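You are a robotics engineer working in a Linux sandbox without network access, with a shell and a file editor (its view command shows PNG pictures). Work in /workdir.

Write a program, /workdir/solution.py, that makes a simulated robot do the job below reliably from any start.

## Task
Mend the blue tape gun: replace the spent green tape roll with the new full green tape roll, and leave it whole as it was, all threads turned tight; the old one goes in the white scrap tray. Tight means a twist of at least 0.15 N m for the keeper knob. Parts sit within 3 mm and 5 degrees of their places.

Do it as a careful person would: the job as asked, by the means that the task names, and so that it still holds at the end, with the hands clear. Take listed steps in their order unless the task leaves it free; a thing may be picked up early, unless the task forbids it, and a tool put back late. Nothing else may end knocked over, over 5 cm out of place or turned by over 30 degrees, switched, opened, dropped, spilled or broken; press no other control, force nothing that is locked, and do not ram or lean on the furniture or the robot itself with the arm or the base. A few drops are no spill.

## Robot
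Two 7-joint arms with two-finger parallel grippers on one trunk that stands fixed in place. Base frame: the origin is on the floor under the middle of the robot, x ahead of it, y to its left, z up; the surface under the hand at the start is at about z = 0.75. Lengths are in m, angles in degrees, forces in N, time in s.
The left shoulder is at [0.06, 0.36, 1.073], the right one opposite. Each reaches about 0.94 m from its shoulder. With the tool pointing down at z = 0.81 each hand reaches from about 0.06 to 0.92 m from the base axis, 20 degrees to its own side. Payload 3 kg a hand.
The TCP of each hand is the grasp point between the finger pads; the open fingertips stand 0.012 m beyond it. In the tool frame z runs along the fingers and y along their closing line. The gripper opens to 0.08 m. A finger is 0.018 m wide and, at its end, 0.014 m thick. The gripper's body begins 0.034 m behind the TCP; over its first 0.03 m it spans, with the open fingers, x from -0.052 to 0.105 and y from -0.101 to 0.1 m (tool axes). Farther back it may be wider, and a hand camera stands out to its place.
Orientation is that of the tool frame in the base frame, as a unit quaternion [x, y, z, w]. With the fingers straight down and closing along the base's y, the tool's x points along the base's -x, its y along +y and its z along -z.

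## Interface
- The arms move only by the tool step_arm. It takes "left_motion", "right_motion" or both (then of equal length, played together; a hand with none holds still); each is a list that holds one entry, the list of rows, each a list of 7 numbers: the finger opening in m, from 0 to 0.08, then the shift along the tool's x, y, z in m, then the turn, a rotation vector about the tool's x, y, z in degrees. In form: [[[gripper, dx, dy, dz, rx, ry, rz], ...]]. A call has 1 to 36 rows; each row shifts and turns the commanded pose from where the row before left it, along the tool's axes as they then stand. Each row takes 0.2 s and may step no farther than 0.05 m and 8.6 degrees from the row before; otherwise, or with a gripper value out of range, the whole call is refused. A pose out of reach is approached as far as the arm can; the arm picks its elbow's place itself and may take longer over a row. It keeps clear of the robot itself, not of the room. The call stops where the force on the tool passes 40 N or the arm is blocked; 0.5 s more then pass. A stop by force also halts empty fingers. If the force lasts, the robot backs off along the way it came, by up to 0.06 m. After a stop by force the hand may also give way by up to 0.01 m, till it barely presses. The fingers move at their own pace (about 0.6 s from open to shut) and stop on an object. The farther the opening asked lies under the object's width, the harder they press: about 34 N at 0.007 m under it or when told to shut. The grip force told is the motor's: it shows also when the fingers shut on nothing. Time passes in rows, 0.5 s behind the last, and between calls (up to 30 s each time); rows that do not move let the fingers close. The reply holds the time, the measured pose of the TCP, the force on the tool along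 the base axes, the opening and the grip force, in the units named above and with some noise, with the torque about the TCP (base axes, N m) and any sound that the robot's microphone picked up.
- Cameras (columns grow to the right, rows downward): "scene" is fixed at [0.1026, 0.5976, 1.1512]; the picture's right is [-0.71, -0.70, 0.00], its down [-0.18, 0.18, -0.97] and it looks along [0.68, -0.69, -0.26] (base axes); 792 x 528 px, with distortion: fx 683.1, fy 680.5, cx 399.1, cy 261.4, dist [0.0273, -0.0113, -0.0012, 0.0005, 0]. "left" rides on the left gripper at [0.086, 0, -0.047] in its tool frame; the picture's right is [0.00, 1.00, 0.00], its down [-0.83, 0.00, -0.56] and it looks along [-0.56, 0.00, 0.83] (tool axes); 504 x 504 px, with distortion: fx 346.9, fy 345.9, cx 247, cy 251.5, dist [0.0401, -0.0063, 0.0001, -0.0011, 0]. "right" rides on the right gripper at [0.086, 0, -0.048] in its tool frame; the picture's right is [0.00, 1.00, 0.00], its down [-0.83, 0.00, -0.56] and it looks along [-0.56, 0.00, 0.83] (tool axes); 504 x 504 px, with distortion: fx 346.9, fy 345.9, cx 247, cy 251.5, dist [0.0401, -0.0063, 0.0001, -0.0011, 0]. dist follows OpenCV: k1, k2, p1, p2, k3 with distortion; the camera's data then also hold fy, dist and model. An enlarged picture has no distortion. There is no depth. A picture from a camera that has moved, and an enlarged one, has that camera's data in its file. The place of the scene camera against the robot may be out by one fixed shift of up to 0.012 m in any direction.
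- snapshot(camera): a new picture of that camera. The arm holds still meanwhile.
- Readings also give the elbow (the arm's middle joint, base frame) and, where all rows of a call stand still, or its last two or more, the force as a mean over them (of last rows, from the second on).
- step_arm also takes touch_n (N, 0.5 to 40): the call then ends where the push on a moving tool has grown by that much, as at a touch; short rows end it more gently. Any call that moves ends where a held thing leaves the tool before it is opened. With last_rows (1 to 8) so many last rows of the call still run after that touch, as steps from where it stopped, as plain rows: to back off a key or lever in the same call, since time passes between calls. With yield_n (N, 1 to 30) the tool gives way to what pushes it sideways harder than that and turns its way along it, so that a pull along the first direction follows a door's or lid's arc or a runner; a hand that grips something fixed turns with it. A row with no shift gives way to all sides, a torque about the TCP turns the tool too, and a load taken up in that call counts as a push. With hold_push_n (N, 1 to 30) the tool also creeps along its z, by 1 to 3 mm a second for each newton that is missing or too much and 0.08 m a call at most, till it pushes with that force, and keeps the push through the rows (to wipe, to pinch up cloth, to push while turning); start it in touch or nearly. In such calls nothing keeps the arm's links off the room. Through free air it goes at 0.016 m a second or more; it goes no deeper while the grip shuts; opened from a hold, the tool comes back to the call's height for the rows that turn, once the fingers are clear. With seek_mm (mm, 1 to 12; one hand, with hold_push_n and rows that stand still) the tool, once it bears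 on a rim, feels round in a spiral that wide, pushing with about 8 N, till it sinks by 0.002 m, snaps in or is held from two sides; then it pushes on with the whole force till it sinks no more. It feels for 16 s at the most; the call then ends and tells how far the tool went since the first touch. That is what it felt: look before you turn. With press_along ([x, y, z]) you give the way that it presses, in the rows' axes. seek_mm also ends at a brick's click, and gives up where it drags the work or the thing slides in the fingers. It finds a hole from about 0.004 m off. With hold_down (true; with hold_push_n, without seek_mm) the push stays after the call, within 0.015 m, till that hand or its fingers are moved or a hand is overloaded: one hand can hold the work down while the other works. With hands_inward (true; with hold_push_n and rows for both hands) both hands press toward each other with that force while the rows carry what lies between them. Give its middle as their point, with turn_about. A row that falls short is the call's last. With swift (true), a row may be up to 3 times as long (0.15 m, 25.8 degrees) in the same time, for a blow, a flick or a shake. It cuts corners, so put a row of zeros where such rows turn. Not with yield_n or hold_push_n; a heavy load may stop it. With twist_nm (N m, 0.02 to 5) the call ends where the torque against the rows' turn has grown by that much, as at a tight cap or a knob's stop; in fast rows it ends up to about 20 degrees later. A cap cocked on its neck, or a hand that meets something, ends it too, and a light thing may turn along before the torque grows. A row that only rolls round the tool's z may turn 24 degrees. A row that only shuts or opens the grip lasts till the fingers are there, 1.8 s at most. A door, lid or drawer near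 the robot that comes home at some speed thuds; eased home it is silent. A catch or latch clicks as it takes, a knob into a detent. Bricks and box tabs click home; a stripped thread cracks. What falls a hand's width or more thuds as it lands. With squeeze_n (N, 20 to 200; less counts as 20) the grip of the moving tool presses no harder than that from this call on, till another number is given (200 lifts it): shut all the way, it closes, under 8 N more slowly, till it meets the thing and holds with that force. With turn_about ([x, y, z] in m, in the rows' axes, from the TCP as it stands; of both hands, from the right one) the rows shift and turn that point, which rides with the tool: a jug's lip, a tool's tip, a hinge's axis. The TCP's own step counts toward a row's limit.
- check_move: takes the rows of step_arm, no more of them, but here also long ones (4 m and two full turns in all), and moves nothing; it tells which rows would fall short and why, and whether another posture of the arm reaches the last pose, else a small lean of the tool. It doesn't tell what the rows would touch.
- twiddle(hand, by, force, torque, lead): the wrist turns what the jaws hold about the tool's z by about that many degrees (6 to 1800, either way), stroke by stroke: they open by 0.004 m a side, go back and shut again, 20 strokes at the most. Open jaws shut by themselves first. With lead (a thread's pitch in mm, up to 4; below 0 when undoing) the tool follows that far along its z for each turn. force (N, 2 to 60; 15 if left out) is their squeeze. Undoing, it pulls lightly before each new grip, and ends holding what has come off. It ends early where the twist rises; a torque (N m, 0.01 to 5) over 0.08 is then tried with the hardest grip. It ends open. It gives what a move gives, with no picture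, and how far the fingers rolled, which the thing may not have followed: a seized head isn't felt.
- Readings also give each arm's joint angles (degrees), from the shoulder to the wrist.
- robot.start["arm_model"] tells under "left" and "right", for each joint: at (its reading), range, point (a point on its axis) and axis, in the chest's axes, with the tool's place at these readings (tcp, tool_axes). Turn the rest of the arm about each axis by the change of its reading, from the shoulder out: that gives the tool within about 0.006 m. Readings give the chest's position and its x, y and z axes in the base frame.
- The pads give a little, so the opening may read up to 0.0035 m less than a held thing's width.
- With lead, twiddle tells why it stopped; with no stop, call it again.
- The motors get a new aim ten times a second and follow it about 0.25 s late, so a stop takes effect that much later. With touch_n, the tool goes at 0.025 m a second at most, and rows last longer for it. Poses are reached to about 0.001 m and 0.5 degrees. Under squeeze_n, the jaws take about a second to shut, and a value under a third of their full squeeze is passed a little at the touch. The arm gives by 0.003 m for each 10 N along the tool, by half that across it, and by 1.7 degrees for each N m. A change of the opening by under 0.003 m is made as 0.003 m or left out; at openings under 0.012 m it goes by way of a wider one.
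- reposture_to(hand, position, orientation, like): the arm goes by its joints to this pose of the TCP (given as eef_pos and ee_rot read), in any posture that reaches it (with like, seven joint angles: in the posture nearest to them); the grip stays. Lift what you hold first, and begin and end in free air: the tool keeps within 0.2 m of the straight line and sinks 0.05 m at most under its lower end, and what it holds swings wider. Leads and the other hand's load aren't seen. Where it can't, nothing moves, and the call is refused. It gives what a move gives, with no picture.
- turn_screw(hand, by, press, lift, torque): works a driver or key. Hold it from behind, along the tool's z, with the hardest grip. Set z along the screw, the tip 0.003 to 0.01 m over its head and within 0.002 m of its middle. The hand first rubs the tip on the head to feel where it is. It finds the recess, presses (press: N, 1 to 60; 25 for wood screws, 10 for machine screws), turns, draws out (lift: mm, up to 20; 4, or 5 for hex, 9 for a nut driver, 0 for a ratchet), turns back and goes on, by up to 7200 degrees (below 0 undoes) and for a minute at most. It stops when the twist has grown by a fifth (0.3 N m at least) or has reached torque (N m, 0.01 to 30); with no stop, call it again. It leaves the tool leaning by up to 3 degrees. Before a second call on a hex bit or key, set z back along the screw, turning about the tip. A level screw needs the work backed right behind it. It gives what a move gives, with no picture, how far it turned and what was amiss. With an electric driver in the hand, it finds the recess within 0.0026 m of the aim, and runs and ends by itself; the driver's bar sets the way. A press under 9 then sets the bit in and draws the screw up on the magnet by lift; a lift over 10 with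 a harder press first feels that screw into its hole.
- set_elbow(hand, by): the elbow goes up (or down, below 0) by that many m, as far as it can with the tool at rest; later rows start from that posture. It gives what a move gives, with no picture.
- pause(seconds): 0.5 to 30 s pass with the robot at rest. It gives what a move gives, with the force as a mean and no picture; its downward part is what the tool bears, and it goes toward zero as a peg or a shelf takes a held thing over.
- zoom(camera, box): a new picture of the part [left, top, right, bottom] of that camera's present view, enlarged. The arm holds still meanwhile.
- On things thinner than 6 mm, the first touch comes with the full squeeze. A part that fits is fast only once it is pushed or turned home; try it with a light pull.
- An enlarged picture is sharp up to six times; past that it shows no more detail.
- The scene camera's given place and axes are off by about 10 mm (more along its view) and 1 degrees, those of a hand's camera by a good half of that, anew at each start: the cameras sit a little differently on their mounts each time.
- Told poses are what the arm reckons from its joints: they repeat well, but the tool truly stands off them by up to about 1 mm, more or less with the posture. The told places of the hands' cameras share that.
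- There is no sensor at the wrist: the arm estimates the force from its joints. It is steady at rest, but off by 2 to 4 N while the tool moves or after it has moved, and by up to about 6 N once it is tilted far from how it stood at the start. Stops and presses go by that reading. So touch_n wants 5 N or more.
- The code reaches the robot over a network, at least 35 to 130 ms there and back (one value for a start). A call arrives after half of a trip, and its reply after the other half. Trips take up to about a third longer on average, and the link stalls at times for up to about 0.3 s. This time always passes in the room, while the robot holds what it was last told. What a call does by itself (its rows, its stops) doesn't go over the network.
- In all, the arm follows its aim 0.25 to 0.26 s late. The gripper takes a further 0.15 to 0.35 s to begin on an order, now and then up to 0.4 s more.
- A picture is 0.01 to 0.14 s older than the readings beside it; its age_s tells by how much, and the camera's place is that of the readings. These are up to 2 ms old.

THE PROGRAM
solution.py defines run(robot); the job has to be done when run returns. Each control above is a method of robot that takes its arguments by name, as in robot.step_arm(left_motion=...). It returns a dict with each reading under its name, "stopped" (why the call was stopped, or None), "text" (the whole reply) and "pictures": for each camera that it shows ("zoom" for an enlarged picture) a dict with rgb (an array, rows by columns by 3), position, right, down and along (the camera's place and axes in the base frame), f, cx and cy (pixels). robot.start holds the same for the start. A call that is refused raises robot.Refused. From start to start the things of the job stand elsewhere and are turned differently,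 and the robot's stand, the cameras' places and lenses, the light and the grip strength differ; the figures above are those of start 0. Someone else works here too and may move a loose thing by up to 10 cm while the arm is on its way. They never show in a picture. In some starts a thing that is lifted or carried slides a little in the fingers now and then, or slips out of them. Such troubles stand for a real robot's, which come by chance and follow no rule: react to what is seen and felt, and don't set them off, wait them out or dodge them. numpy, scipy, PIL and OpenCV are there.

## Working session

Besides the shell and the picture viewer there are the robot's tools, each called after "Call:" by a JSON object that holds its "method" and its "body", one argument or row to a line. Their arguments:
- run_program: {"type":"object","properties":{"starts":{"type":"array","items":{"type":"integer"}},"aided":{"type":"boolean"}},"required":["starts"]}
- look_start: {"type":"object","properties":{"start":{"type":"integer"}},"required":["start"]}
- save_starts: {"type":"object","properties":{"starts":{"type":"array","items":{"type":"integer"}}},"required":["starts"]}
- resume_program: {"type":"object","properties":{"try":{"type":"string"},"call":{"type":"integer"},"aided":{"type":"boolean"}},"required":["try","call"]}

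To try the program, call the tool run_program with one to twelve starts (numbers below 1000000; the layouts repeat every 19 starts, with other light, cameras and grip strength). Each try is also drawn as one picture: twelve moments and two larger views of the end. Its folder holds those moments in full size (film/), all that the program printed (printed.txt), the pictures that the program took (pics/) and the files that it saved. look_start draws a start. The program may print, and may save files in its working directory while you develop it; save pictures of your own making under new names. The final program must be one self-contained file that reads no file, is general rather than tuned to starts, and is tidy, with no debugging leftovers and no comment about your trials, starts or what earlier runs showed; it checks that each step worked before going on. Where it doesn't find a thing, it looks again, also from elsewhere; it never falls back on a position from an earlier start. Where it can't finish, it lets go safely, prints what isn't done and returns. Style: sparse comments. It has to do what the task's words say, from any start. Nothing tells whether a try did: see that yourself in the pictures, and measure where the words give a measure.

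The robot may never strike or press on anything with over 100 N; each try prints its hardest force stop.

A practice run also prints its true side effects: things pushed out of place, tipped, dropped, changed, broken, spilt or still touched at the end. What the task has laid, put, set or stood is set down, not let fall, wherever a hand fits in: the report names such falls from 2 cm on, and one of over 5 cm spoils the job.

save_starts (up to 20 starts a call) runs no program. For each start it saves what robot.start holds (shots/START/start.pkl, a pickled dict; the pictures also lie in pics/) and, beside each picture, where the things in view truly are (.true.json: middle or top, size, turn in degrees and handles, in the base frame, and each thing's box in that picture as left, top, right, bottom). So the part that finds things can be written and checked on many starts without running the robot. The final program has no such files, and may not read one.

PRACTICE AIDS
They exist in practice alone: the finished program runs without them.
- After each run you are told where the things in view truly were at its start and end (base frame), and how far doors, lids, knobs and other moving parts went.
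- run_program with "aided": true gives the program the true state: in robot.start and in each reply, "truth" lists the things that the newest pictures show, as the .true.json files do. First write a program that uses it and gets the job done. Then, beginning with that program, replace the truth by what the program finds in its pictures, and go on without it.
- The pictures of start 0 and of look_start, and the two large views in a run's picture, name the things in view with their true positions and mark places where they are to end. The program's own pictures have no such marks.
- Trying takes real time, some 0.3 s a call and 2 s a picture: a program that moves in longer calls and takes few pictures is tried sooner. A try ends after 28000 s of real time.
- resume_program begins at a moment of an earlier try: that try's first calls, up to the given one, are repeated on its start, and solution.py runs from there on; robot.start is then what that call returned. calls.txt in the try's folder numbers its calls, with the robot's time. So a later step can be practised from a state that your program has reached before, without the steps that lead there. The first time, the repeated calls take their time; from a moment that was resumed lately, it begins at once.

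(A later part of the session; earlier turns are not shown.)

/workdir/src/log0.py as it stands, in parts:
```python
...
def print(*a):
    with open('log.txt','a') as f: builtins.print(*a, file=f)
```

Call:
{"method": "run_program", "body": {
  "starts": [180,181,182,183,184,185,186,187,188,189,190,191]
}}

```text
start 180: the program ran to its end; ended at 611 s after 193 calls; force stops 0; side effects: none; picture: runs/058_start180/film.png
truly, at the start (base frame, m): blue tape gun middle [0.8, -0.116, 0.792], turned -94.0 degrees; full green tape roll middle [0.857, 0.193, 0.774], turned -118.0 degrees; keeper knob middle [0.758, -0.181, 0.822], turned -94.0 degrees; spent green tape roll middle [0.758, -0.181, 0.787], turned -94.0 degrees; white scrap tray top [0.732, -0.406, 0.754], turned -83.0 degrees; ball of used tape middle [0.678, 0.085, 0.762], turned 10.0 degrees; ball of used tape middle [0.732, 0.175, 0.762], turned -40.0 degrees; ball of used tape middle [0.652, 0.235, 0.762], turned -90.0 degrees; marker pen middle [0.665, -0.03, 0.759], turned -86.0 degrees; empty tape core middle [0.688, 0.34, 0.774], turned -50.0 degrees
truly, at the end (base frame, m): blue tape gun middle [0.798, -0.125, 0.792], turned -96.0 degrees; full green tape roll middle [0.753, -0.188, 0.787], turned -148.0 degrees; keeper knob middle [0.754, -0.188, 0.822], turned 174.0 degrees; spent green tape roll middle [0.736, -0.408, 0.778], turned -94.0 degrees; white scrap tray top [0.732, -0.406, 0.754], turned -83.0 degrees; empty tape core middle [0.688, 0.34, 0.774], turned -50.0 degrees; ball of used tape middle [0.652, 0.235, 0.762], turned -90.0 degrees; half used brown tape roll middle [0.697, 0.595, 0.774], turned -90.0 degrees; white scrap tray middle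 [0.732, -0.406, 0.767], turned -83.0 degrees; ball of used tape middle [0.732, 0.175, 0.762], turned -40.0 degrees
truly, parts that move: tape turns from 0 (shut) to 75 (open) degrees: 0 at the start, 0 to 0 on the way, 0 at the end; tape turns from 0 (shut) to 75 (open) degrees: 0 at the start, 0 to 0 on the way, 0 at the end; tape turns from 0 (shut) to 75 (open) degrees: 0 at the start, 0 to 0 on the way, 0 at the end; tape turns from 0 (shut) to 75 (open) degrees: 0 at the start, 0 to 0 on the way, 0 at the end; tape turns from 0 (shut) to 75 (open) degrees: 0 at the start, 0 to 0 on the way, 0 at the end; tape turns from 0 (shut) to 75 (open) degrees: 0 at the start, 0 to 0 on the way, 0 at the end; tape turns from 0 (shut) to 75 (open) degrees: 0 at the start, 0 to 0 on the way, 0 at the end; tape turns from 0 (shut) to 75 (open) degrees: 0 at the start, 0 to 0 on the way, 0 at the end

start 181: the program ran to its end; ended at 611 s after 195 calls; force stops 0; side effects: none; picture: runs/058_start181/film.png
truly, at the start (base frame, m): blue tape gun middle [0.706, -0.043, 0.792], turned -89.0 degrees; full green tape roll middle [0.799, 0.297, 0.774], turned -135.0 degrees; keeper knob middle [0.669, -0.111, 0.822], turned -89.0 degrees; spent green tape roll middle [0.669, -0.111, 0.787], turned -89.0 degrees; white scrap tray top [0.586, -0.293, 0.754], turned -94.0 degrees; white scrap tray middle [0.586, -0.293, 0.767], turned -94.0 degrees; ball of used tape middle [0.632, 0.225, 0.762], turned -40.0 degrees; ball of used tape middle [0.578, 0.135, 0.762], turned 10.0 degrees; ball of used tape middle [0.552, 0.285, 0.762], turned -90.0 degrees; empty tape core middle [0.588, 0.39, 0.774], turned -50.0 degrees; marker pen middle [0.565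, 0.02, 0.759], turned -86.0 degrees
truly, at the end (base frame, m): blue tape gun middle [0.699, -0.054, 0.792], turned -94.0 degrees; full green tape roll middle [0.655, -0.119, 0.787], turned -176.0 degrees; keeper knob middle [0.656, -0.119, 0.822], turned -161.0 degrees; spent green tape roll middle [0.593, -0.293, 0.778], turned -93.0 degrees; white scrap tray top [0.586, -0.293, 0.754], turned -94.0 degrees; empty tape core middle [0.588, 0.39, 0.774], turned -50.0 degrees; ball of used tape middle [0.552, 0.285, 0.762], turned -90.0 degrees; ball of used tape middle [0.632, 0.225, 0.762], turned -40.0 degrees; white scrap tray middle [0.586, -0.293, 0.767], turned -94.0 degrees; ball of used tape middle [0.578, 0.135, 0.762], turned 10.0 degrees; half used brown tape roll middle [0.597, 0.645, 0.774], turned -90.0 degrees
truly, parts that move: tape turns from 0 (shut) to 75 (open) degrees: 0 at the start, 0 to 0 on the way, 0 at the end; tape turns from 0 (shut) to 75 (open) degrees: 0 at the start, 0 to 0 on the way, 0 at the end; tape turns from 0 (shut) to 75 (open) degrees: 0 at the start, 0 to 0 on the way, 0 at the end; tape turns from 0 (shut) to 75 (open) degrees: 0 at the start, 0 to 0 on the way, 0 at the end; tape turns from 0 (shut) to 75 (open) degrees: 0 at the start, 0 to 0 on the way, 0 at the end; tape turns from 0 (shut) to 75 (open) degrees: 0 at the start, 0 to 0 on the way, 0 at the end; tape turns from 0 (shut) to 75 (open) degrees: 0 at the start, 0 to 0 on the way, 0 at the end; tape turns from 0 (shut) to 75 (open) degrees: 0 at the start, 0 to 0 on the way, 0 at the end

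start 182: the program ran to its end; ended at 635 s after 207 calls; force stops 0; side effects: none; picture: runs/058_start182/film.png
truly, at the start (base frame, m): blue tape gun middle [0.747, -0.094, 0.792], turned -91.0 degrees; full green tape roll middle [0.827, 0.178, 0.774], turned -16.0 degrees; keeper knob middle [0.708, -0.161, 0.822], turned -91.0 degrees; spent green tape roll middle [0.708, -0.161, 0.787], turned -91.0 degrees; white scrap tray top [0.726, -0.384, 0.754], turned -89.0 degrees; ball of used tape middle [0.602, 0.235, 0.762], turned -90.0 degrees; ball of used tape middle [0.682, 0.175, 0.762], turned -40.0 degrees; ball of used tape middle [0.628, 0.085, 0.762], turned 10.0 degrees; empty tape core middle [0.638, 0.34, 0.774], turned -50.0 degrees; white scrap tray middle [0.726, -0.384, 0.767], turned -89.0 degrees; marker pen middle [0.615, -0.03, 0.759], turned -86.0 degrees
truly, at the end (base frame, m): blue tape gun middle [0.737, -0.102, 0.792], turned -93.0 degrees; full green tape roll middle [0.695, -0.167, 0.787], turned -47.0 degrees; keeper knob middle [0.695, -0.168, 0.822], turned -173.0 degrees; spent green tape roll middle [0.729, -0.383, 0.778], turned -89.0 degrees; white scrap tray top [0.726, -0.384, 0.754], turned -89.0 degrees; empty tape core middle [0.638, 0.34, 0.774], turned -50.0 degrees; ball of used tape middle [0.602, 0.235, 0.762], turned -90.0 degrees; ball of used tape middle [0.682, 0.175, 0.762], turned -40.0 degrees; white scrap tray middle [0.726, -0.384, 0.767], turned -89.0 degrees; ball of used tape middle [0.628, 0.085, 0.762], turned 10.0 degrees
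truly, parts that move: tape turns from 0 (shut) to 75 (open) degrees: 0 at the start, 0 to 0 on the way, 0 at the end; tape turns from 0 (shut) to 75 (open) degrees: 0 at the start, 0 to 0 on the way, 0 at the end; tape gun brake nut turns from 0 (shut) to 180 (open) degrees: 0 at the start, 0 to 0 on the way, 0 at the end; tape gun hub turns from 0 (shut) to 360 (open) degrees: -0 at the start, -0 to -0 on the way, -0 at the end; tape turns from 0 (shut) to 75 (open) degrees: 0 at the start, 0 to 0 on the way, 0 at the end; tape turns from 0 (shut) to 75 (open) degrees: 0 at the start, 0 to 0 on the way, 0 at the end; tape turns from 0 (shut) to 75 (open) degrees: 0 at the start, 0 to 0 on the way, 0 at the end; tape turns from 0 (shut) to 75 (open) degrees: 0 at the start, 0 to 0 on the way, 0 at the end

start 183: the program ran to its end; ended at 686 s after 252 calls; force stops 0; side effects: none; picture: runs/058_start183/film.png
truly, at the start (base frame, m): blue tape gun middle [0.744, 0.001, 0.792], turned -89.0 degrees; full green tape roll middle [0.848, 0.288, 0.774], turned 18.0 degrees; keeper knob middle [0.707, -0.067, 0.822], turned -89.0 degrees; spent green tape roll middle [0.707, -0.067, 0.787], turned -89.0 degrees; white scrap tray top [0.643, -0.31, 0.754], turned -86.0 degrees; ball of used tape middle [0.602, 0.335, 0.762], turned -90.0 degrees; ball of used tape middle [0.682, 0.275, 0.762], turned -40.0 degrees; ball of used tape middle [0.628, 0.185, 0.762], turned 10.0 degrees; empty tape core middle [0.638, 0.44, 0.774], turned -50.0 degrees; white scrap tray middle [0.643, -0.31, 0.767], turned -86.0 degrees; marker pen middle [0.615, 0.07, 0.759], turned -86.0 degrees
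truly, at the end (base frame, m): blue tape gun middle [0.738, -0.012, 0.792], turned -92.0 degrees; full green tape roll middle [0.698, -0.078, 0.787], turned -55.0 degrees; keeper knob middle [0.698, -0.078, 0.822], turned -163.0 degrees; spent green tape roll middle [0.65, -0.312, 0.778], turned -92.0 degrees; white scrap tray top [0.643, -0.31, 0.754], turned -86.0 degrees; ball of used tape middle [0.602, 0.335, 0.762], turned -90.0 degrees; empty tape core middle [0.638, 0.44, 0.774], turned -50.0 degrees; ball of used tape middle [0.682, 0.275, 0.762], turned -40.0 degrees; ball of used tape middle [0.628, 0.185, 0.762], turned 10.0 degrees; white scrap tray middle [0.643, -0.31, 0.767], turned -86.0 degrees; marker pen middle [0.615, 0.07, 0.759], turned -86.0 degrees
truly, parts that move: tape turns from 0 (shut) to 75 (open) degrees: 0 at the start, 0 to 0 on the way, 0 at the end; tape turns from 0 (shut) to 75 (open) degrees: 0 at the start, 0 to 0 on the way, 0 at the end; tape turns from 0 (shut) to 75 (open) degrees: 0 at the start, 0 to 0 on the way, 0 at the end; tape turns from 0 (shut) to 75 (open) degrees: 0 at the start, 0 to 0 on the way, 0 at the end; tape turns from 0 (shut) to 75 (open) degrees: 0 at the start, 0 to 0 on the way, 0 at the end; tape turns from 0 (shut) to 75 (open) degrees: 0 at the start, 0 to 0 on the way, 0 at the end; tape turns from 0 (shut) to 75 (open) degrees: 0 at the start, 0 to 0 on the way, 0 at the end; tape turns from 0 (shut) to 75 (open) degrees: 0 at the start, 0 to 0 on the way, 0 at the end

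start 184: the program ran to its end; ended at 633 s after 224 calls; force stops 0; side effects: none; picture: runs/058_start184/film.png
truly, at the start (base frame, m): blue tape gun middle [0.639, -0.022, 0.792], turned -95.0 degrees; full green tape roll middle [0.715, 0.317, 0.774], turned 58.0 degrees; keeper knob middle [0.595, -0.086, 0.822], turned -95.0 degrees; spent green tape roll middle [0.595, -0.086, 0.787], turned -95.0 degrees; white scrap tray top [0.535, -0.281, 0.754], turned -65.0 degrees; white scrap tray middle [0.535, -0.281, 0.767], turned -65.0 degrees; ball of used tape middle [0.528, 0.185, 0.762], turned 10.0 degrees; marker pen middle [0.515, 0.07, 0.759], turned -86.0 degrees; ball of used tape middle [0.582, 0.275, 0.762], turned -40.0 degrees; ball of used tape middle [0.502, 0.335, 0.762], turned -90.0 degrees; empty tape core middle [0.538, 0.44, 0.774], turned -50.0 degrees; tape middle [0.843, -0.226, 0.774], turned to 0.0 degrees (shut 0.0, open 75.0); tape middle [0.845, -0.238, 0.774], turned to 0.0 degrees (shut 0.0, open 75.0); tape middle [0.844, -0.213, 0.774], turned to 0.0 degrees (shut 0.0, open 75.0); tape middle [0.851, -0.249, 0.774], turned to 0.0 degrees (shut 0.0, open 75.0); tape middle [0.849, -0.202, 0.774], turned to 0.0 degrees (shut 0.0, open 75.0)
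truly, at the end (base frame, m): blue tape gun middle [0.626, -0.028, 0.792], turned -98.0 degrees; full green tape roll middle [0.58, -0.09, 0.787], turned 2.0 degrees; keeper knob middle [0.579, -0.09, 0.822], turned -138.0 degrees; spent green tape roll middle [0.539, -0.285, 0.778], turned -96.0 degrees; white scrap tray top [0.536, -0.281, 0.754], turned -65.0 degrees; empty tape core middle [0.538, 0.44, 0.774], turned -50.0 degrees; ball of used tape middle [0.502, 0.335, 0.762], turned -90.0 degrees; ball of used tape middle [0.582, 0.275, 0.762], turned -40.0 degrees; ball of used tape middle [0.528, 0.185, 0.762], turned 10.0 degrees; white scrap tray middle [0.536, -0.281, 0.767], turned -65.0 degrees; half used brown tape roll middle [0.547, 0.695, 0.774], turned -90.0 degrees; marker pen middle [0.515, 0.07, 0.759], turned -86.0 degrees
truly, parts that move: tape turns from 0 (shut) to 75 (open) degrees: 0 at the start, 0 to 0 on the way, 0 at the end; tape turns from 0 (shut) to 75 (open) degrees: 0 at the start, 0 to 0 on the way, 0 at the end; tape turns from 0 (shut) to 75 (open) degrees: 0 at the start, 0 to 0 on the way, 0 at the end; tape turns from 0 (shut) to 75 (open) degrees: 0 at the start, 0 to 0 on the way, 0 at the end; tape turns from 0 (shut) to 75 (open) degrees: 0 at the start, 0 to 0 on the way, 0 at the end; tape turns from 0 (shut) to 75 (open) degrees: 0 at the start, 0 to 0 on the way, 0 at the end; tape turns from 0 (shut) to 75 (open) degrees: 0 at the start, 0 to 0 on the way, 0 at the end; tape turns from 0 (shut) to 75 (open) degrees: 0 at the start, 0 to 0 on the way, 0 at the end

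start 185: the program ran to its end; ended at 658 s after 214 calls; force stops 0; side effects: none; picture: runs/058_start185/film.png
truly, at the start (base frame, m): blue tape gun middle [0.658, -0.141, 0.792], turned -90.0 degrees; full green tape roll middle [0.738, 0.229, 0.774], turned 136.0 degrees; keeper knob middle [0.619, -0.209, 0.822], turned -90.0 degrees; spent green tape roll middle [0.619, -0.209, 0.787], turned -90.0 degrees; white scrap tray top [0.568, -0.386, 0.754], turned -100.0 degrees; white scrap tray middle [0.568, -0.386, 0.767], turned -100.0 degrees; ball of used tape middle [0.528, 0.085, 0.762], turned 10.0 degrees; marker pen middle [0.515, -0.03, 0.759], turned -86.0 degrees; ball of used tape middle [0.502, 0.235, 0.762], turned -90.0 degrees; ball of used tape middle [0.582, 0.175, 0.762], turned -40.0 degrees
truly, at the end (base frame, m): blue tape gun middle [0.652, -0.151, 0.792], turned -92.0 degrees; full green tape roll middle [0.612, -0.217, 0.787], turned 100.0 degrees; keeper knob middle [0.612, -0.218, 0.822], turned -174.0 degrees; spent green tape roll middle [0.575, -0.384, 0.778], turned -89.0 degrees; empty tape core middle [0.538, 0.34, 0.774], turned -50.0 degrees; ball of used tape middle [0.502, 0.235, 0.762], turned -90.0 degrees; white scrap tray middle [0.568, -0.386, 0.767], turned -100.0 degrees; half used brown tape roll middle [0.547, 0.595, 0.774], turned -90.0 degrees; ball of used tape middle [0.582, 0.175, 0.762], turned -40.0 degrees; ball of used tape middle [0.528, 0.085, 0.762], turned 10.0 degrees
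truly, parts that move: tape turns from 0 (shut) to 75 (open) degrees: 0 at the start, 0 to 0 on the way, 0 at the end; tape turns from 0 (shut) to 75 (open) degrees: 0 at the start, 0 to 0 on the way, 0 at the end; tape turns from 0 (shut) to 75 (open) degrees: 0 at the start, 0 to 0 on the way, 0 at the end; tape turns from 0 (shut) to 75 (open) degrees: 0 at the start, 0 to 0 on the way, 0 at the end; tape turns from 0 (shut) to 75 (open) degrees: 0 at the start, 0 to 0 on the way, 0 at the end; tape turns from 0 (shut) to 75 (open) degrees: 0 at the start, 0 to 0 on the way, 0 at the end; tape turns from 0 (shut) to 75 (open) degrees: 0 at the start, 0 to 0 on the way, 0 at the end; tape turns from 0 (shut) to 75 (open) degrees: 0 at the start, 0 to 0 on the way, 0 at the end

start 186: the program ran to its end; ended at 730 s after 263 calls; force stops 0; side effects: none; picture: runs/058_start186/film.png
truly, at the start (base frame, m): blue tape gun middle [0.664, -0.059, 0.792], turned -90.0 degrees; full green tape roll middle [0.726, 0.179, 0.774], turned -84.0 degrees; keeper knob middle [0.626, -0.126, 0.822], turned -90.0 degrees; spent green tape roll middle [0.626, -0.126, 0.787], turned -90.0 degrees; white scrap tray top [0.529, -0.327, 0.754], turned -120.0 degrees; ball of used tape middle [0.528, 0.135, 0.762], turned 10.0 degrees; ball of used tape middle [0.582, 0.225, 0.762], turned -40.0 degrees; white scrap tray middle [0.529, -0.327, 0.767], turned -120.0 degrees; marker pen middle [0.515, 0.02, 0.759], turned -86.0 degrees; ball of used tape middle [0.502, 0.285, 0.762], turned -90.0 degrees; empty tape core middle [0.538, 0.39, 0.774], turned -50.0 degrees; tape gun middle [0.881, -0.021, 0.78], turned -48.0 degrees; tape middle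 [0.843, -0.276, 0.774], turned to 0.0 degrees (shut 0.0, open 75.0); tape middle [0.844, -0.263, 0.774], turned to 0.0 degrees (shut 0.0, open 75.0); tape middle [0.845, -0.288, 0.774], turned to 0.0 degrees (shut 0.0, open 75.0)
truly, at the end (base frame, m): blue tape gun middle [0.655, -0.07, 0.792], turned -94.0 degrees; full green tape roll middle [0.613, -0.135, 0.787], turned -103.0 degrees; keeper knob middle [0.612, -0.135, 0.822], turned -148.0 degrees; spent green tape roll middle [0.537, -0.328, 0.778], turned -93.0 degrees; white scrap tray top [0.529, -0.327, 0.754], turned -120.0 degrees; empty tape core middle [0.538, 0.39, 0.774], turned -50.0 degrees; ball of used tape middle [0.502, 0.285, 0.762], turned -90.0 degrees; white scrap tray middle [0.529, -0.327, 0.767], turned -120.0 degrees; ball of used tape middle [0.582, 0.225, 0.762], turned -40.0 degrees; ball of used tape middle [0.528, 0.135, 0.762], turned 10.0 degrees; half used brown tape roll middle [0.547, 0.645, 0.774], turned -90.0 degrees
truly, parts that move: tape turns from 0 (shut) to 75 (open) degrees: 0 at the start, 0 to 0 on the way, 0 at the end; tape turns from 0 (shut) to 75 (open) degrees: 0 at the start, 0 to 0 on the way, 0 at the end; tape turns from 0 (shut) to 75 (open) degrees: 0 at the start, 0 to 0 on the way, 0 at the end; tape turns from 0 (shut) to 75 (open) degrees: 0 at the start, 0 to 0 on the way, 0 at the end; tape turns from 0 (shut) to 75 (open) degrees: 0 at the start, 0 to 0 on the way, 0 at the end; tape turns from 0 (shut) to 75 (open) degrees: 0 at the start, 0 to 0 on the way, 0 at the end; tape turns from 0 (shut) to 75 (open) degrees: 0 at the start, 0 to 0 on the way, 0 at the end; tape turns from 0 (shut) to 75 (open) degrees: 0 at the start, 0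 to 0 on the way, 0 at the end

start 187: the program ran to its end; ended at 755 s after 261 calls; force stops 0; side effects: none; picture: runs/058_start187/film.png
truly, at the start (base frame, m): blue tape gun middle [0.651, -0.186, 0.792], turned -85.0 degrees; full green tape roll middle [0.774, 0.111, 0.774], turned -158.0 degrees; keeper knob middle [0.62, -0.257, 0.822], turned -85.0 degrees; spent green tape roll middle [0.62, -0.257, 0.787], turned -85.0 degrees; white scrap tray top [0.542, -0.458, 0.754], turned -73.0 degrees; ball of used tape middle [0.528, 0.035, 0.762], turned 10.0 degrees; ball of used tape middle [0.582, 0.125, 0.762], turned -40.0 degrees; marker pen middle [0.515, -0.08, 0.759], turned -86.0 degrees; white scrap tray middle [0.542, -0.458, 0.767], turned -73.0 degrees; ball of used tape middle [0.502, 0.185, 0.762], turned -90.0 degrees; tape gun middle [0.881, -0.121, 0.78], turned -48.0 degrees; empty tape core middle [0.538, 0.29, 0.774], turned -50.0 degrees; tape middle [0.865, -0.208, 0.781], turned to 0.0 degrees (shut 0.0, open 75.0)
truly, at the end (base frame, m): blue tape gun middle [0.645, -0.193, 0.792], turned -90.0 degrees; full green tape roll middle [0.607, -0.261, 0.787], turned 180.0 degrees; keeper knob middle [0.608, -0.261, 0.822], turned 55.0 degrees; spent green tape roll middle [0.55, -0.46, 0.778], turned -85.0 degrees; white scrap tray top [0.542, -0.458, 0.754], turned -73.0 degrees; empty tape core middle [0.538, 0.29, 0.774], turned -50.0 degrees; white scrap tray middle [0.542, -0.458, 0.767], turned -73.0 degrees; half used brown tape roll middle [0.547, 0.545, 0.774], turned -90.0 degrees; ball of used tape middle [0.502, 0.185, 0.762], turned -90.0 degrees; ball of used tape middle [0.582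, 0.125, 0.762], turned -40.0 degrees
truly, parts that move: tape turns from 0 (shut) to 75 (open) degrees: 0 at the start, 0 to 0 on the way, 0 at the end; tape turns from 0 (shut) to 75 (open) degrees: 0 at the start, 0 to 0 on the way, 0 at the end; tape turns from 0 (shut) to 75 (open) degrees: 0 at the start, 0 to 0 on the way, 0 at the end; tape turns from 0 (shut) to 75 (open) degrees: 0 at the start, 0 to 0 on the way, 0 at the end; tape turns from 0 (shut) to 75 (open) degrees: 0 at the start, 0 to 0 on the way, 0 at the end; tape turns from 0 (shut) to 75 (open) degrees: 0 at the start, 0 to 0 on the way, 0 at the end; tape turns from 0 (shut) to 75 (open) degrees: 0 at the start, 0 to 0 on the way, 0 at the end; tape turns from 0 (shut) to 75 (open) degrees: 0 at the start, 0 to 0 on the way, 0 at the end

start 188: the program ran to its end; ended at 639 s after 209 calls; force stops 0; side effects: none; picture: runs/058_start188/film.png
truly, at the start (base frame, m): blue tape gun middle [0.638, 0.0, 0.792], turned -94.0 degrees; full green tape roll middle [0.768, 0.278, 0.774], turned -52.0 degrees; keeper knob middle [0.595, -0.065, 0.822], turned -94.0 degrees; spent green tape roll middle [0.595, -0.065, 0.787], turned -94.0 degrees; white scrap tray top [0.626, -0.272, 0.754], turned -94.0 degrees; ball of used tape middle [0.528, 0.185, 0.762], turned 10.0 degrees; marker pen middle [0.515, 0.07, 0.759], turned -86.0 degrees; ball of used tape middle [0.582, 0.275, 0.762], turned -40.0 degrees; ball of used tape middle [0.502, 0.335, 0.762], turned -90.0 degrees; white scrap tray middle [0.626, -0.272, 0.767], turned -94.0 degrees; empty tape core middle [0.538, 0.44, 0.774], turned -50.0 degrees
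truly, at the end (base frame, m): blue tape gun middle [0.636, -0.008, 0.792], turned -95.0 degrees; full green tape roll middle [0.592, -0.073, 0.787], turned -106.0 degrees; keeper knob middle [0.593, -0.073, 0.822], turned -177.0 degrees; spent green tape roll middle [0.629, -0.275, 0.778], turned -95.0 degrees; empty tape core middle [0.538, 0.44, 0.774], turned -50.0 degrees; ball of used tape middle [0.502, 0.335, 0.762], turned -90.0 degrees; ball of used tape middle [0.582, 0.275, 0.762], turned -40.0 degrees; ball of used tape middle [0.528, 0.185, 0.762], turned 10.0 degrees; white scrap tray middle [0.626, -0.272, 0.767], turned -94.0 degrees; marker pen middle [0.515, 0.07, 0.759], turned -86.0 degrees
truly, parts that move: tape turns from 0 (shut) to 75 (open) degrees: 0 at the start, 0 to 0 on the way, 0 at the end; tape turns from 0 (shut) to 75 (open) degrees: 0 at the start, 0 to 0 on the way, 0 at the end; tape turns from 0 (shut) to 75 (open) degrees: 0 at the start, 0 to 0 on the way, 0 at the end; tape turns from 0 (shut) to 75 (open) degrees: 0 at the start, 0 to 0 on the way, 0 at the end; tape turns from 0 (shut) to 75 (open) degrees: 0 at the start, 0 to 0 on the way, 0 at the end; tape turns from 0 (shut) to 75 (open) degrees: 0 at the start, 0 to 0 on the way, 0 at the end; tape gun brake nut turns from 0 (shut) to 180 (open) degrees: 0 at the start, 0 to 0 on the way, 0 at the end; tape turns from 0 (shut) to 75 (open) degrees: 0 at the start, 0 to 0 on the way, 0 at the end

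start 189: the program ran to its end; ended at 621 s after 220 calls; force stops 0; side effects: none; picture: runs/058_start189/film.png
truly, at the start (base frame, m): blue tape gun middle [0.636, 0.003, 0.792], turned -87.0 degrees; full green tape roll middle [0.743, 0.407, 0.774], turned -65.0 degrees; keeper knob middle [0.601, -0.067, 0.822], turned -87.0 degrees; spent green tape roll middle [0.601, -0.067, 0.787], turned -87.0 degrees; white scrap tray top [0.528, -0.251, 0.754], turned -67.0 degrees; ball of used tape middle [0.528, 0.235, 0.762], turned 10.0 degrees; marker pen middle [0.515, 0.12, 0.759], turned -86.0 degrees; white scrap tray middle [0.528, -0.251, 0.767], turned -67.0 degrees; ball of used tape middle [0.582, 0.325, 0.762], turned -40.0 degrees; ball of used tape middle [0.502, 0.385, 0.762], turned -90.0 degrees; empty tape core middle [0.538, 0.49, 0.774], turned -50.0 degrees; tape middle [0.843, -0.176, 0.774], turned to 0.0 degrees (shut 0.0, open 75.0); tape middle [0.844, -0.163, 0.774], turned to 0.0 degrees (shut 0.0, open 75.0); tape middle [0.849, -0.152, 0.774], turned to 0.0 degrees (shut 0.0, open 75.0); tape middle [0.859, -0.209, 0.774], turned to 0.0 degrees (shut 0.0, open 75.0); tape middle [0.857, -0.142, 0.774], turned to 0.0 degrees (shut 0.0, open 75.0)
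truly, at the end (base frame, m): blue tape gun middle [0.626, -0.006, 0.792], turned -92.0 degrees; full green tape roll middle [0.586, -0.072, 0.787], turned -107.0 degrees; keeper knob middle [0.585, -0.072, 0.822], turned -142.0 degrees; spent green tape roll middle [0.537, -0.249, 0.778], turned -86.0 degrees; white scrap tray top [0.528, -0.251, 0.754], turned -67.0 degrees; ball of used tape middle [0.502, 0.385, 0.762], turned -90.0 degrees; empty tape core middle [0.538, 0.49, 0.774], turned -50.0 degrees; ball of used tape middle [0.582, 0.325, 0.762], turned -40.0 degrees; ball of used tape middle [0.528, 0.235, 0.762], turned 10.0 degrees; white scrap tray middle [0.528, -0.251, 0.767], turned -67.0 degrees; marker pen middle [0.515, 0.12, 0.759], turned -86.0 degrees
truly, parts that move: tape turns from 0 (shut) to 75 (open) degrees: 0 at the start, 0 to 0 on the way, 0 at the end; tape turns from 0 (shut) to 75 (open) degrees: 0 at the start, 0 to 0 on the way, 0 at the end; tape turns from 0 (shut) to 75 (open) degrees: 0 at the start, 0 to 0 on the way, 0 at the end; tape turns from 0 (shut) to 75 (open) degrees: 0 at the start, 0 to 0 on the way, 0 at the end; tape turns from 0 (shut) to 75 (open) degrees: 0 at the start, 0 to 0 on the way, 0 at the end; tape turns from 0 (shut) to 75 (open) degrees: 0 at the start, 0 to 0 on the way, 0 at the end; tape turns from 0 (shut) to 75 (open) degrees: 0 at the start, 0 to 0 on the way, 0 at the end; tape turns from 0 (shut) to 75 (open) degrees: 0 at the start, 0 to 0 on the way, 0 at the end

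start 190: the program ran to its end; ended at 637 s after 199 calls; force stops 0; side effects: none; picture: runs/058_start190/film.png
truly, at the start (base frame, m): blue tape gun middle [0.741, -0.011, 0.792], turned -91.0 degrees; full green tape roll middle [0.863, 0.311, 0.774], turned 111.0 degrees; keeper knob middle [0.702, -0.077, 0.822], turned -91.0 degrees; spent green tape roll middle [0.702, -0.077, 0.787], turned -91.0 degrees; white scrap tray top [0.659, -0.278, 0.754], turned -101.0 degrees; ball of used tape middle [0.682, 0.275, 0.762], turned -40.0 degrees; ball of used tape middle [0.602, 0.335, 0.762], turned -90.0 degrees; white scrap tray middle [0.659, -0.278, 0.767], turned -101.0 degrees; ball of used tape middle [0.628, 0.185, 0.762], turned 10.0 degrees; empty tape core middle [0.638, 0.44, 0.774], turned -50.0 degrees; marker pen middle [0.615, 0.07, 0.759], turned -86.0 degrees; tape middle [0.943, -0.226, 0.774], turned to 0.0 degrees (shut 0.0, open 75.0); tape middle [0.944, -0.213, 0.774], turned to 0.0 degrees (shut 0.0, open 75.0); tape middle [0.951, -0.249, 0.774], turned to 0.0 degrees (shut 0.0, open 75.0); tape middle [0.949, -0.202, 0.774], turned to 0.0 degrees (shut 0.0, open 75.0)
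truly, at the end (base frame, m): blue tape gun middle [0.733, -0.018, 0.792], turned -94.0 degrees; full green tape roll middle [0.69, -0.082, 0.787], turned 69.0 degrees; keeper knob middle [0.69, -0.082, 0.822], turned -166.0 degrees; spent green tape roll middle [0.663, -0.281, 0.778], turned -93.0 degrees; white scrap tray top [0.659, -0.278, 0.754], turned -101.0 degrees; ball of used tape middle [0.602, 0.335, 0.762], turned -90.0 degrees; empty tape core middle [0.638, 0.44, 0.774], turned -50.0 degrees; ball of used tape middle [0.682, 0.275, 0.762], turned -40.0 degrees; ball of used tape middle [0.628, 0.185, 0.762], turned 10.0 degrees; white scrap tray middle [0.659, -0.278, 0.767], turned -101.0 degrees; marker pen middle [0.615, 0.07, 0.759], turned -86.0 degrees
truly, parts that move: tape turns from 0 (shut) to 75 (open) degrees: 0 at the start, 0 to 0 on the way, 0 at the end; tape turns from 0 (shut) to 75 (open) degrees: 0 at the start, 0 to 0 on the way, 0 at the end; tape turns from 0 (shut) to 75 (open) degrees: 0 at the start, 0 to 0 on the way, 0 at the end; tape turns from 0 (shut) to 75 (open) degrees: 0 at the start, 0 to 0 on the way, 0 at the end; tape turns from 0 (shut) to 75 (open) degrees: 0 at the start, 0 to 0 on the way, 0 at the end; tape turns from 0 (shut) to 75 (open) degrees: 0 at the start, 0 to 0 on the way, 0 at the end; tape turns from 0 (shut) to 75 (open) degrees: 0 at the start, 0 to 0 on the way, 0 at the end; tape turns from 0 (shut) to 75 (open) degrees: 0 at the start, 0 to 0 on the way, 0 at the end

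start 191: the program ran to its end; ended at 649 s after 213 calls; force stops 0; side effects: none; picture: runs/058_start191/film.png
truly, at the start (base frame, m): blue tape gun middle [0.793, -0.078, 0.792], turned -84.0 degrees; full green tape roll middle [0.898, 0.238, 0.774], turned -100.0 degrees; keeper knob middle [0.762, -0.149, 0.822], turned -84.0 degrees; spent green tape roll middle [0.762, -0.149, 0.787], turned -84.0 degrees; white scrap tray top [0.714, -0.323, 0.754], turned -98.0 degrees; ball of used tape middle [0.678, 0.135, 0.762], turned 10.0 degrees; ball of used tape middle [0.652, 0.285, 0.762], turned -90.0 degrees; ball of used tape middle [0.732, 0.225, 0.762], turned -40.0 degrees; white scrap tray middle [0.714, -0.323, 0.767], turned -98.0 degrees; marker pen middle [0.665, 0.02, 0.759], turned -86.0 degrees; empty tape core middle [0.688, 0.39, 0.774], turned -50.0 degrees
truly, at the end (base frame, m): blue tape gun middle [0.789, -0.082, 0.792], turned -85.0 degrees; full green tape roll middle [0.756, -0.152, 0.787], turned -125.0 degrees; keeper knob middle [0.757, -0.152, 0.822], turned 163.0 degrees; spent green tape roll middle [0.72, -0.324, 0.778], turned -85.0 degrees; white scrap tray top [0.714, -0.323, 0.754], turned -98.0 degrees; empty tape core middle [0.688, 0.39, 0.774], turned -50.0 degrees; ball of used tape middle [0.652, 0.285, 0.762], turned -90.0 degrees; ball of used tape middle [0.732, 0.225, 0.762], turned -40.0 degrees; ball of used tape middle [0.678, 0.135, 0.762], turned 10.0 degrees; white scrap tray middle [0.714, -0.323, 0.767], turned -98.0 degrees; half used brown tape roll middle [0.697, 0.645, 0.774], turned -90.0 degrees
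truly, parts that move: tape turns from 0 (shut) to 75 (open) degrees: 0 at the start, 0 to 0 on the way, 0 at the end; tape turns from 0 (shut) to 75 (open) degrees: 0 at the start, 0 to 0 on the way, 0 at the end; tape turns from 0 (shut) to 75 (open) degrees: 0 at the start, 0 to 0 on the way, 0 at the end; tape turns from 0 (shut) to 75 (open) degrees: 0 at the start, 0 to 0 on the way, 0 at the end; tape turns from 0 (shut) to 75 (open) degrees: 0 at the start, 0 to 0 on the way, 0 at the end; tape turns from 0 (shut) to 75 (open) degrees: 0 at the start, 0 to 0 on the way, 0 at the end; tape gun brake nut turns from 0 (shut) to 180 (open) degrees: 0 at the start, 0 to 0 on the way, 0 at the end; tape turns from 0 (shut) to 75 (open) degrees: 0 at the start, 0 to 0 on the way, 0 at the end
```

```bash
cd /workdir && cmp solution.py tools/final_v5.py && echo same && wc -l solution.py && python -c "import ast;ast.parse(open('solution.py').read());print('parses')" && grep -nE "open\(|truth|imwrite|np\.save|pickle" solution.py | head; ls; ls -dt */ | head
```

```text
same
1251 solution.py
parses
__pycache__
build.sh
exp
final.py
pics
runs
shots
solution.py
src
start0
tools
view
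runs/
view/
tools/
__pycache__/
exp/
src/
shots/
pics/
start0/
```

```bash
cd /workdir && ls -t runs | head -30; d=$(ls -dt runs/* | head -1); ls $d; ls $d/* | head -40
```

```text
058_start186
058_start187
058_start184
058_start181
058_start185
058_start183
058_start182
058_start189
058_start191
058_start188
058_start190
058_start180
057_start173
057_start174
057_start169
057_start168
057_start177
057_start176
057_start178
057_start179
057_start175
057_start170
057_start172
057_start171
056_start158
056_start139
056_start135
056_start140
056_start111
056_start109
calls.txt
film
film.png
pics
printed.txt
solution.py
runs/058_start186/calls.txt
runs/058_start186/film.png
runs/058_start186/printed.txt
runs/058_start186/solution.py

runs/058_start186/film:
00_0s.png
01_18s.png
02_30s.png
03_50s.png
04_196s.png
05_270s.png
06_302s.png
07_354s.png
08_422s.png
09_497s.png
10_610s.png
11_730s.png

runs/058_start186/pics:
000_left.json
000_left.png
000_right.json
000_right.png
000_scene.json
000_scene.png
003_right.json
003_right.png
006_right.json
006_right.png
008_right.json
008_right.png
010_right.json
010_right.png
014_right.json
014_right.png
017_right.json
017_right.png
019_right.json
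019_right.png
```

```bash
cd /workdir && for d in runs/057_* runs/058_*; do echo "$d calls=$(wc -l < $d/calls.txt) printed: $(tr '\n' '|' < $d/printed.txt | cut -c1-400)"; done; echo; sed -n 1,12p runs/058_start186/calls.txt | cut -c1-250
```

```text
runs/057_start168 calls=211 printed: 
runs/057_start169 calls=244 printed: 
runs/057_start170 calls=204 printed: 
runs/057_start171 calls=203 printed: 
runs/057_start172 calls=210 printed: 
runs/057_start173 calls=256 printed: 
runs/057_start174 calls=213 printed: 
runs/057_start175 calls=217 printed: 
runs/057_start176 calls=233 printed: 
runs/057_start177 calls=205 printed: 
runs/057_start178 calls=204 printed: 
runs/057_start179 calls=199 printed: 
runs/058_start180 calls=193 printed: 
runs/058_start181 calls=195 printed: 
runs/058_start182 calls=207 printed: 
runs/058_start183 calls=252 printed: 
runs/058_start184 calls=224 printed: 
runs/058_start185 calls=214 printed: 
runs/058_start186 calls=263 printed: 
runs/058_start187 calls=261 printed: 
runs/058_start188 calls=209 printed: 
runs/058_start189 calls=220 printed: 
runs/058_start190 calls=199 printed: 
runs/058_start191 calls=213 printed: 

1 2.4 s step_arm
2 4.2 s step_arm
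3 4.4 s snapshot
4 7.1 s step_arm
5 7.2 s snapshot
6 8.5 s step_arm
7 8.6 s snapshot
8 10.9 s step_arm
9 11.1 s snapshot
10 13.1 s step_arm
11 13.9 s step_arm
12 14.0 s snapshot
```

```bash
cd /workdir && cat runs/057_*/calls.txt runs/058_*/calls.txt | cut -d' ' -f4- | sort | uniq -c | sort -rn | head -20
python - <<'E'
from PIL import Image
import glob
for n in ['057_start169','057_start173','058_start183','058_start186','058_start187']:
    print(n, Image.open(f'runs/{n}/film.png').size)
E
```

```text
   3921 step_arm
   1195 snapshot
    121 twiddle
     12 reposture_to
057_start169 (1280, 1000)
057_start173 (1280, 1000)
058_start183 (1280, 1000)
058_start186 (1280, 1000)
058_start187 (1280, 1000)
```

View /workdir/runs/058_start186/film.png

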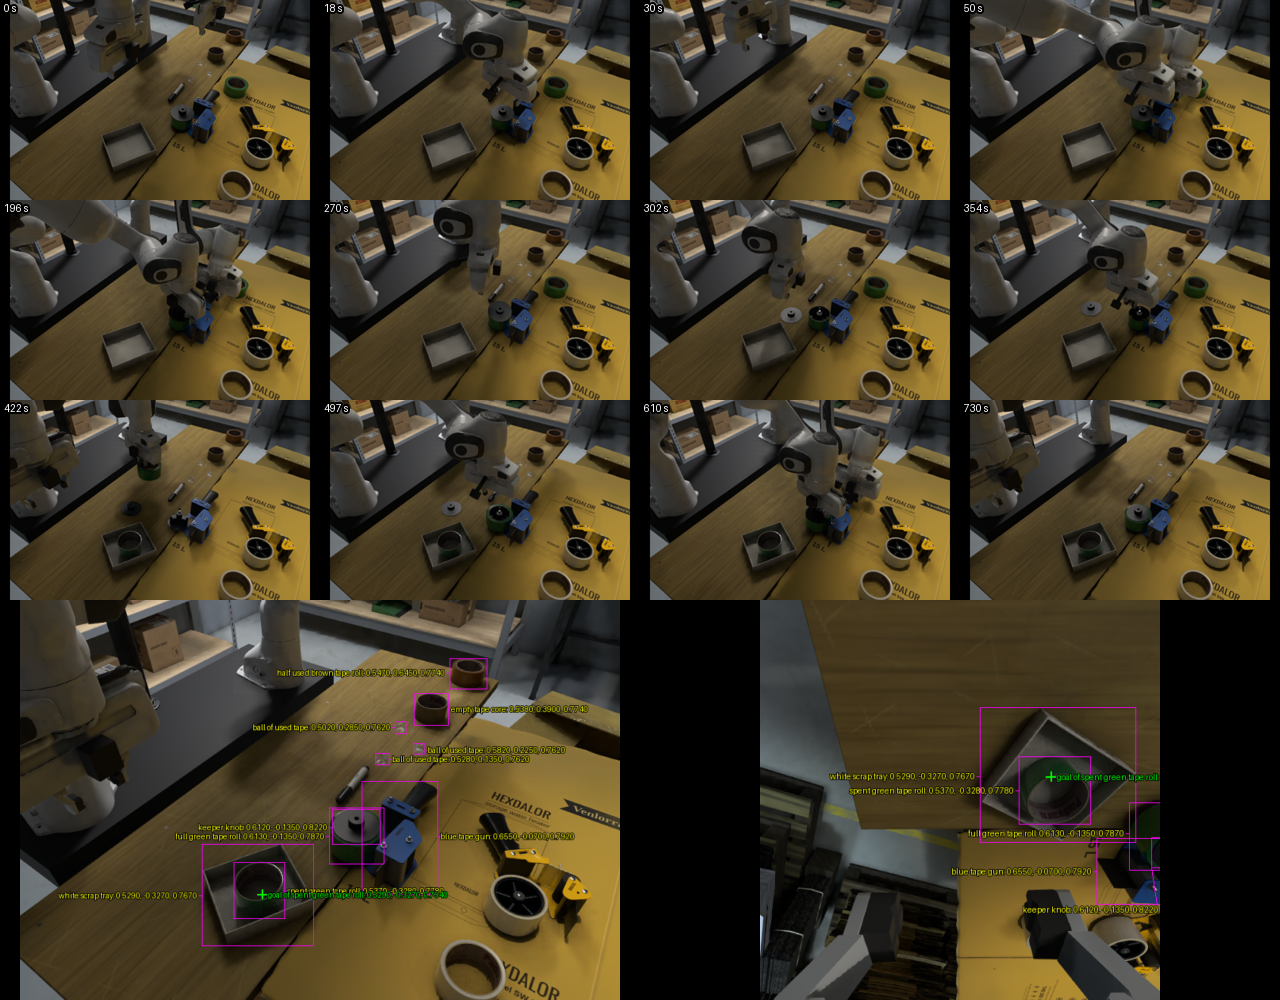

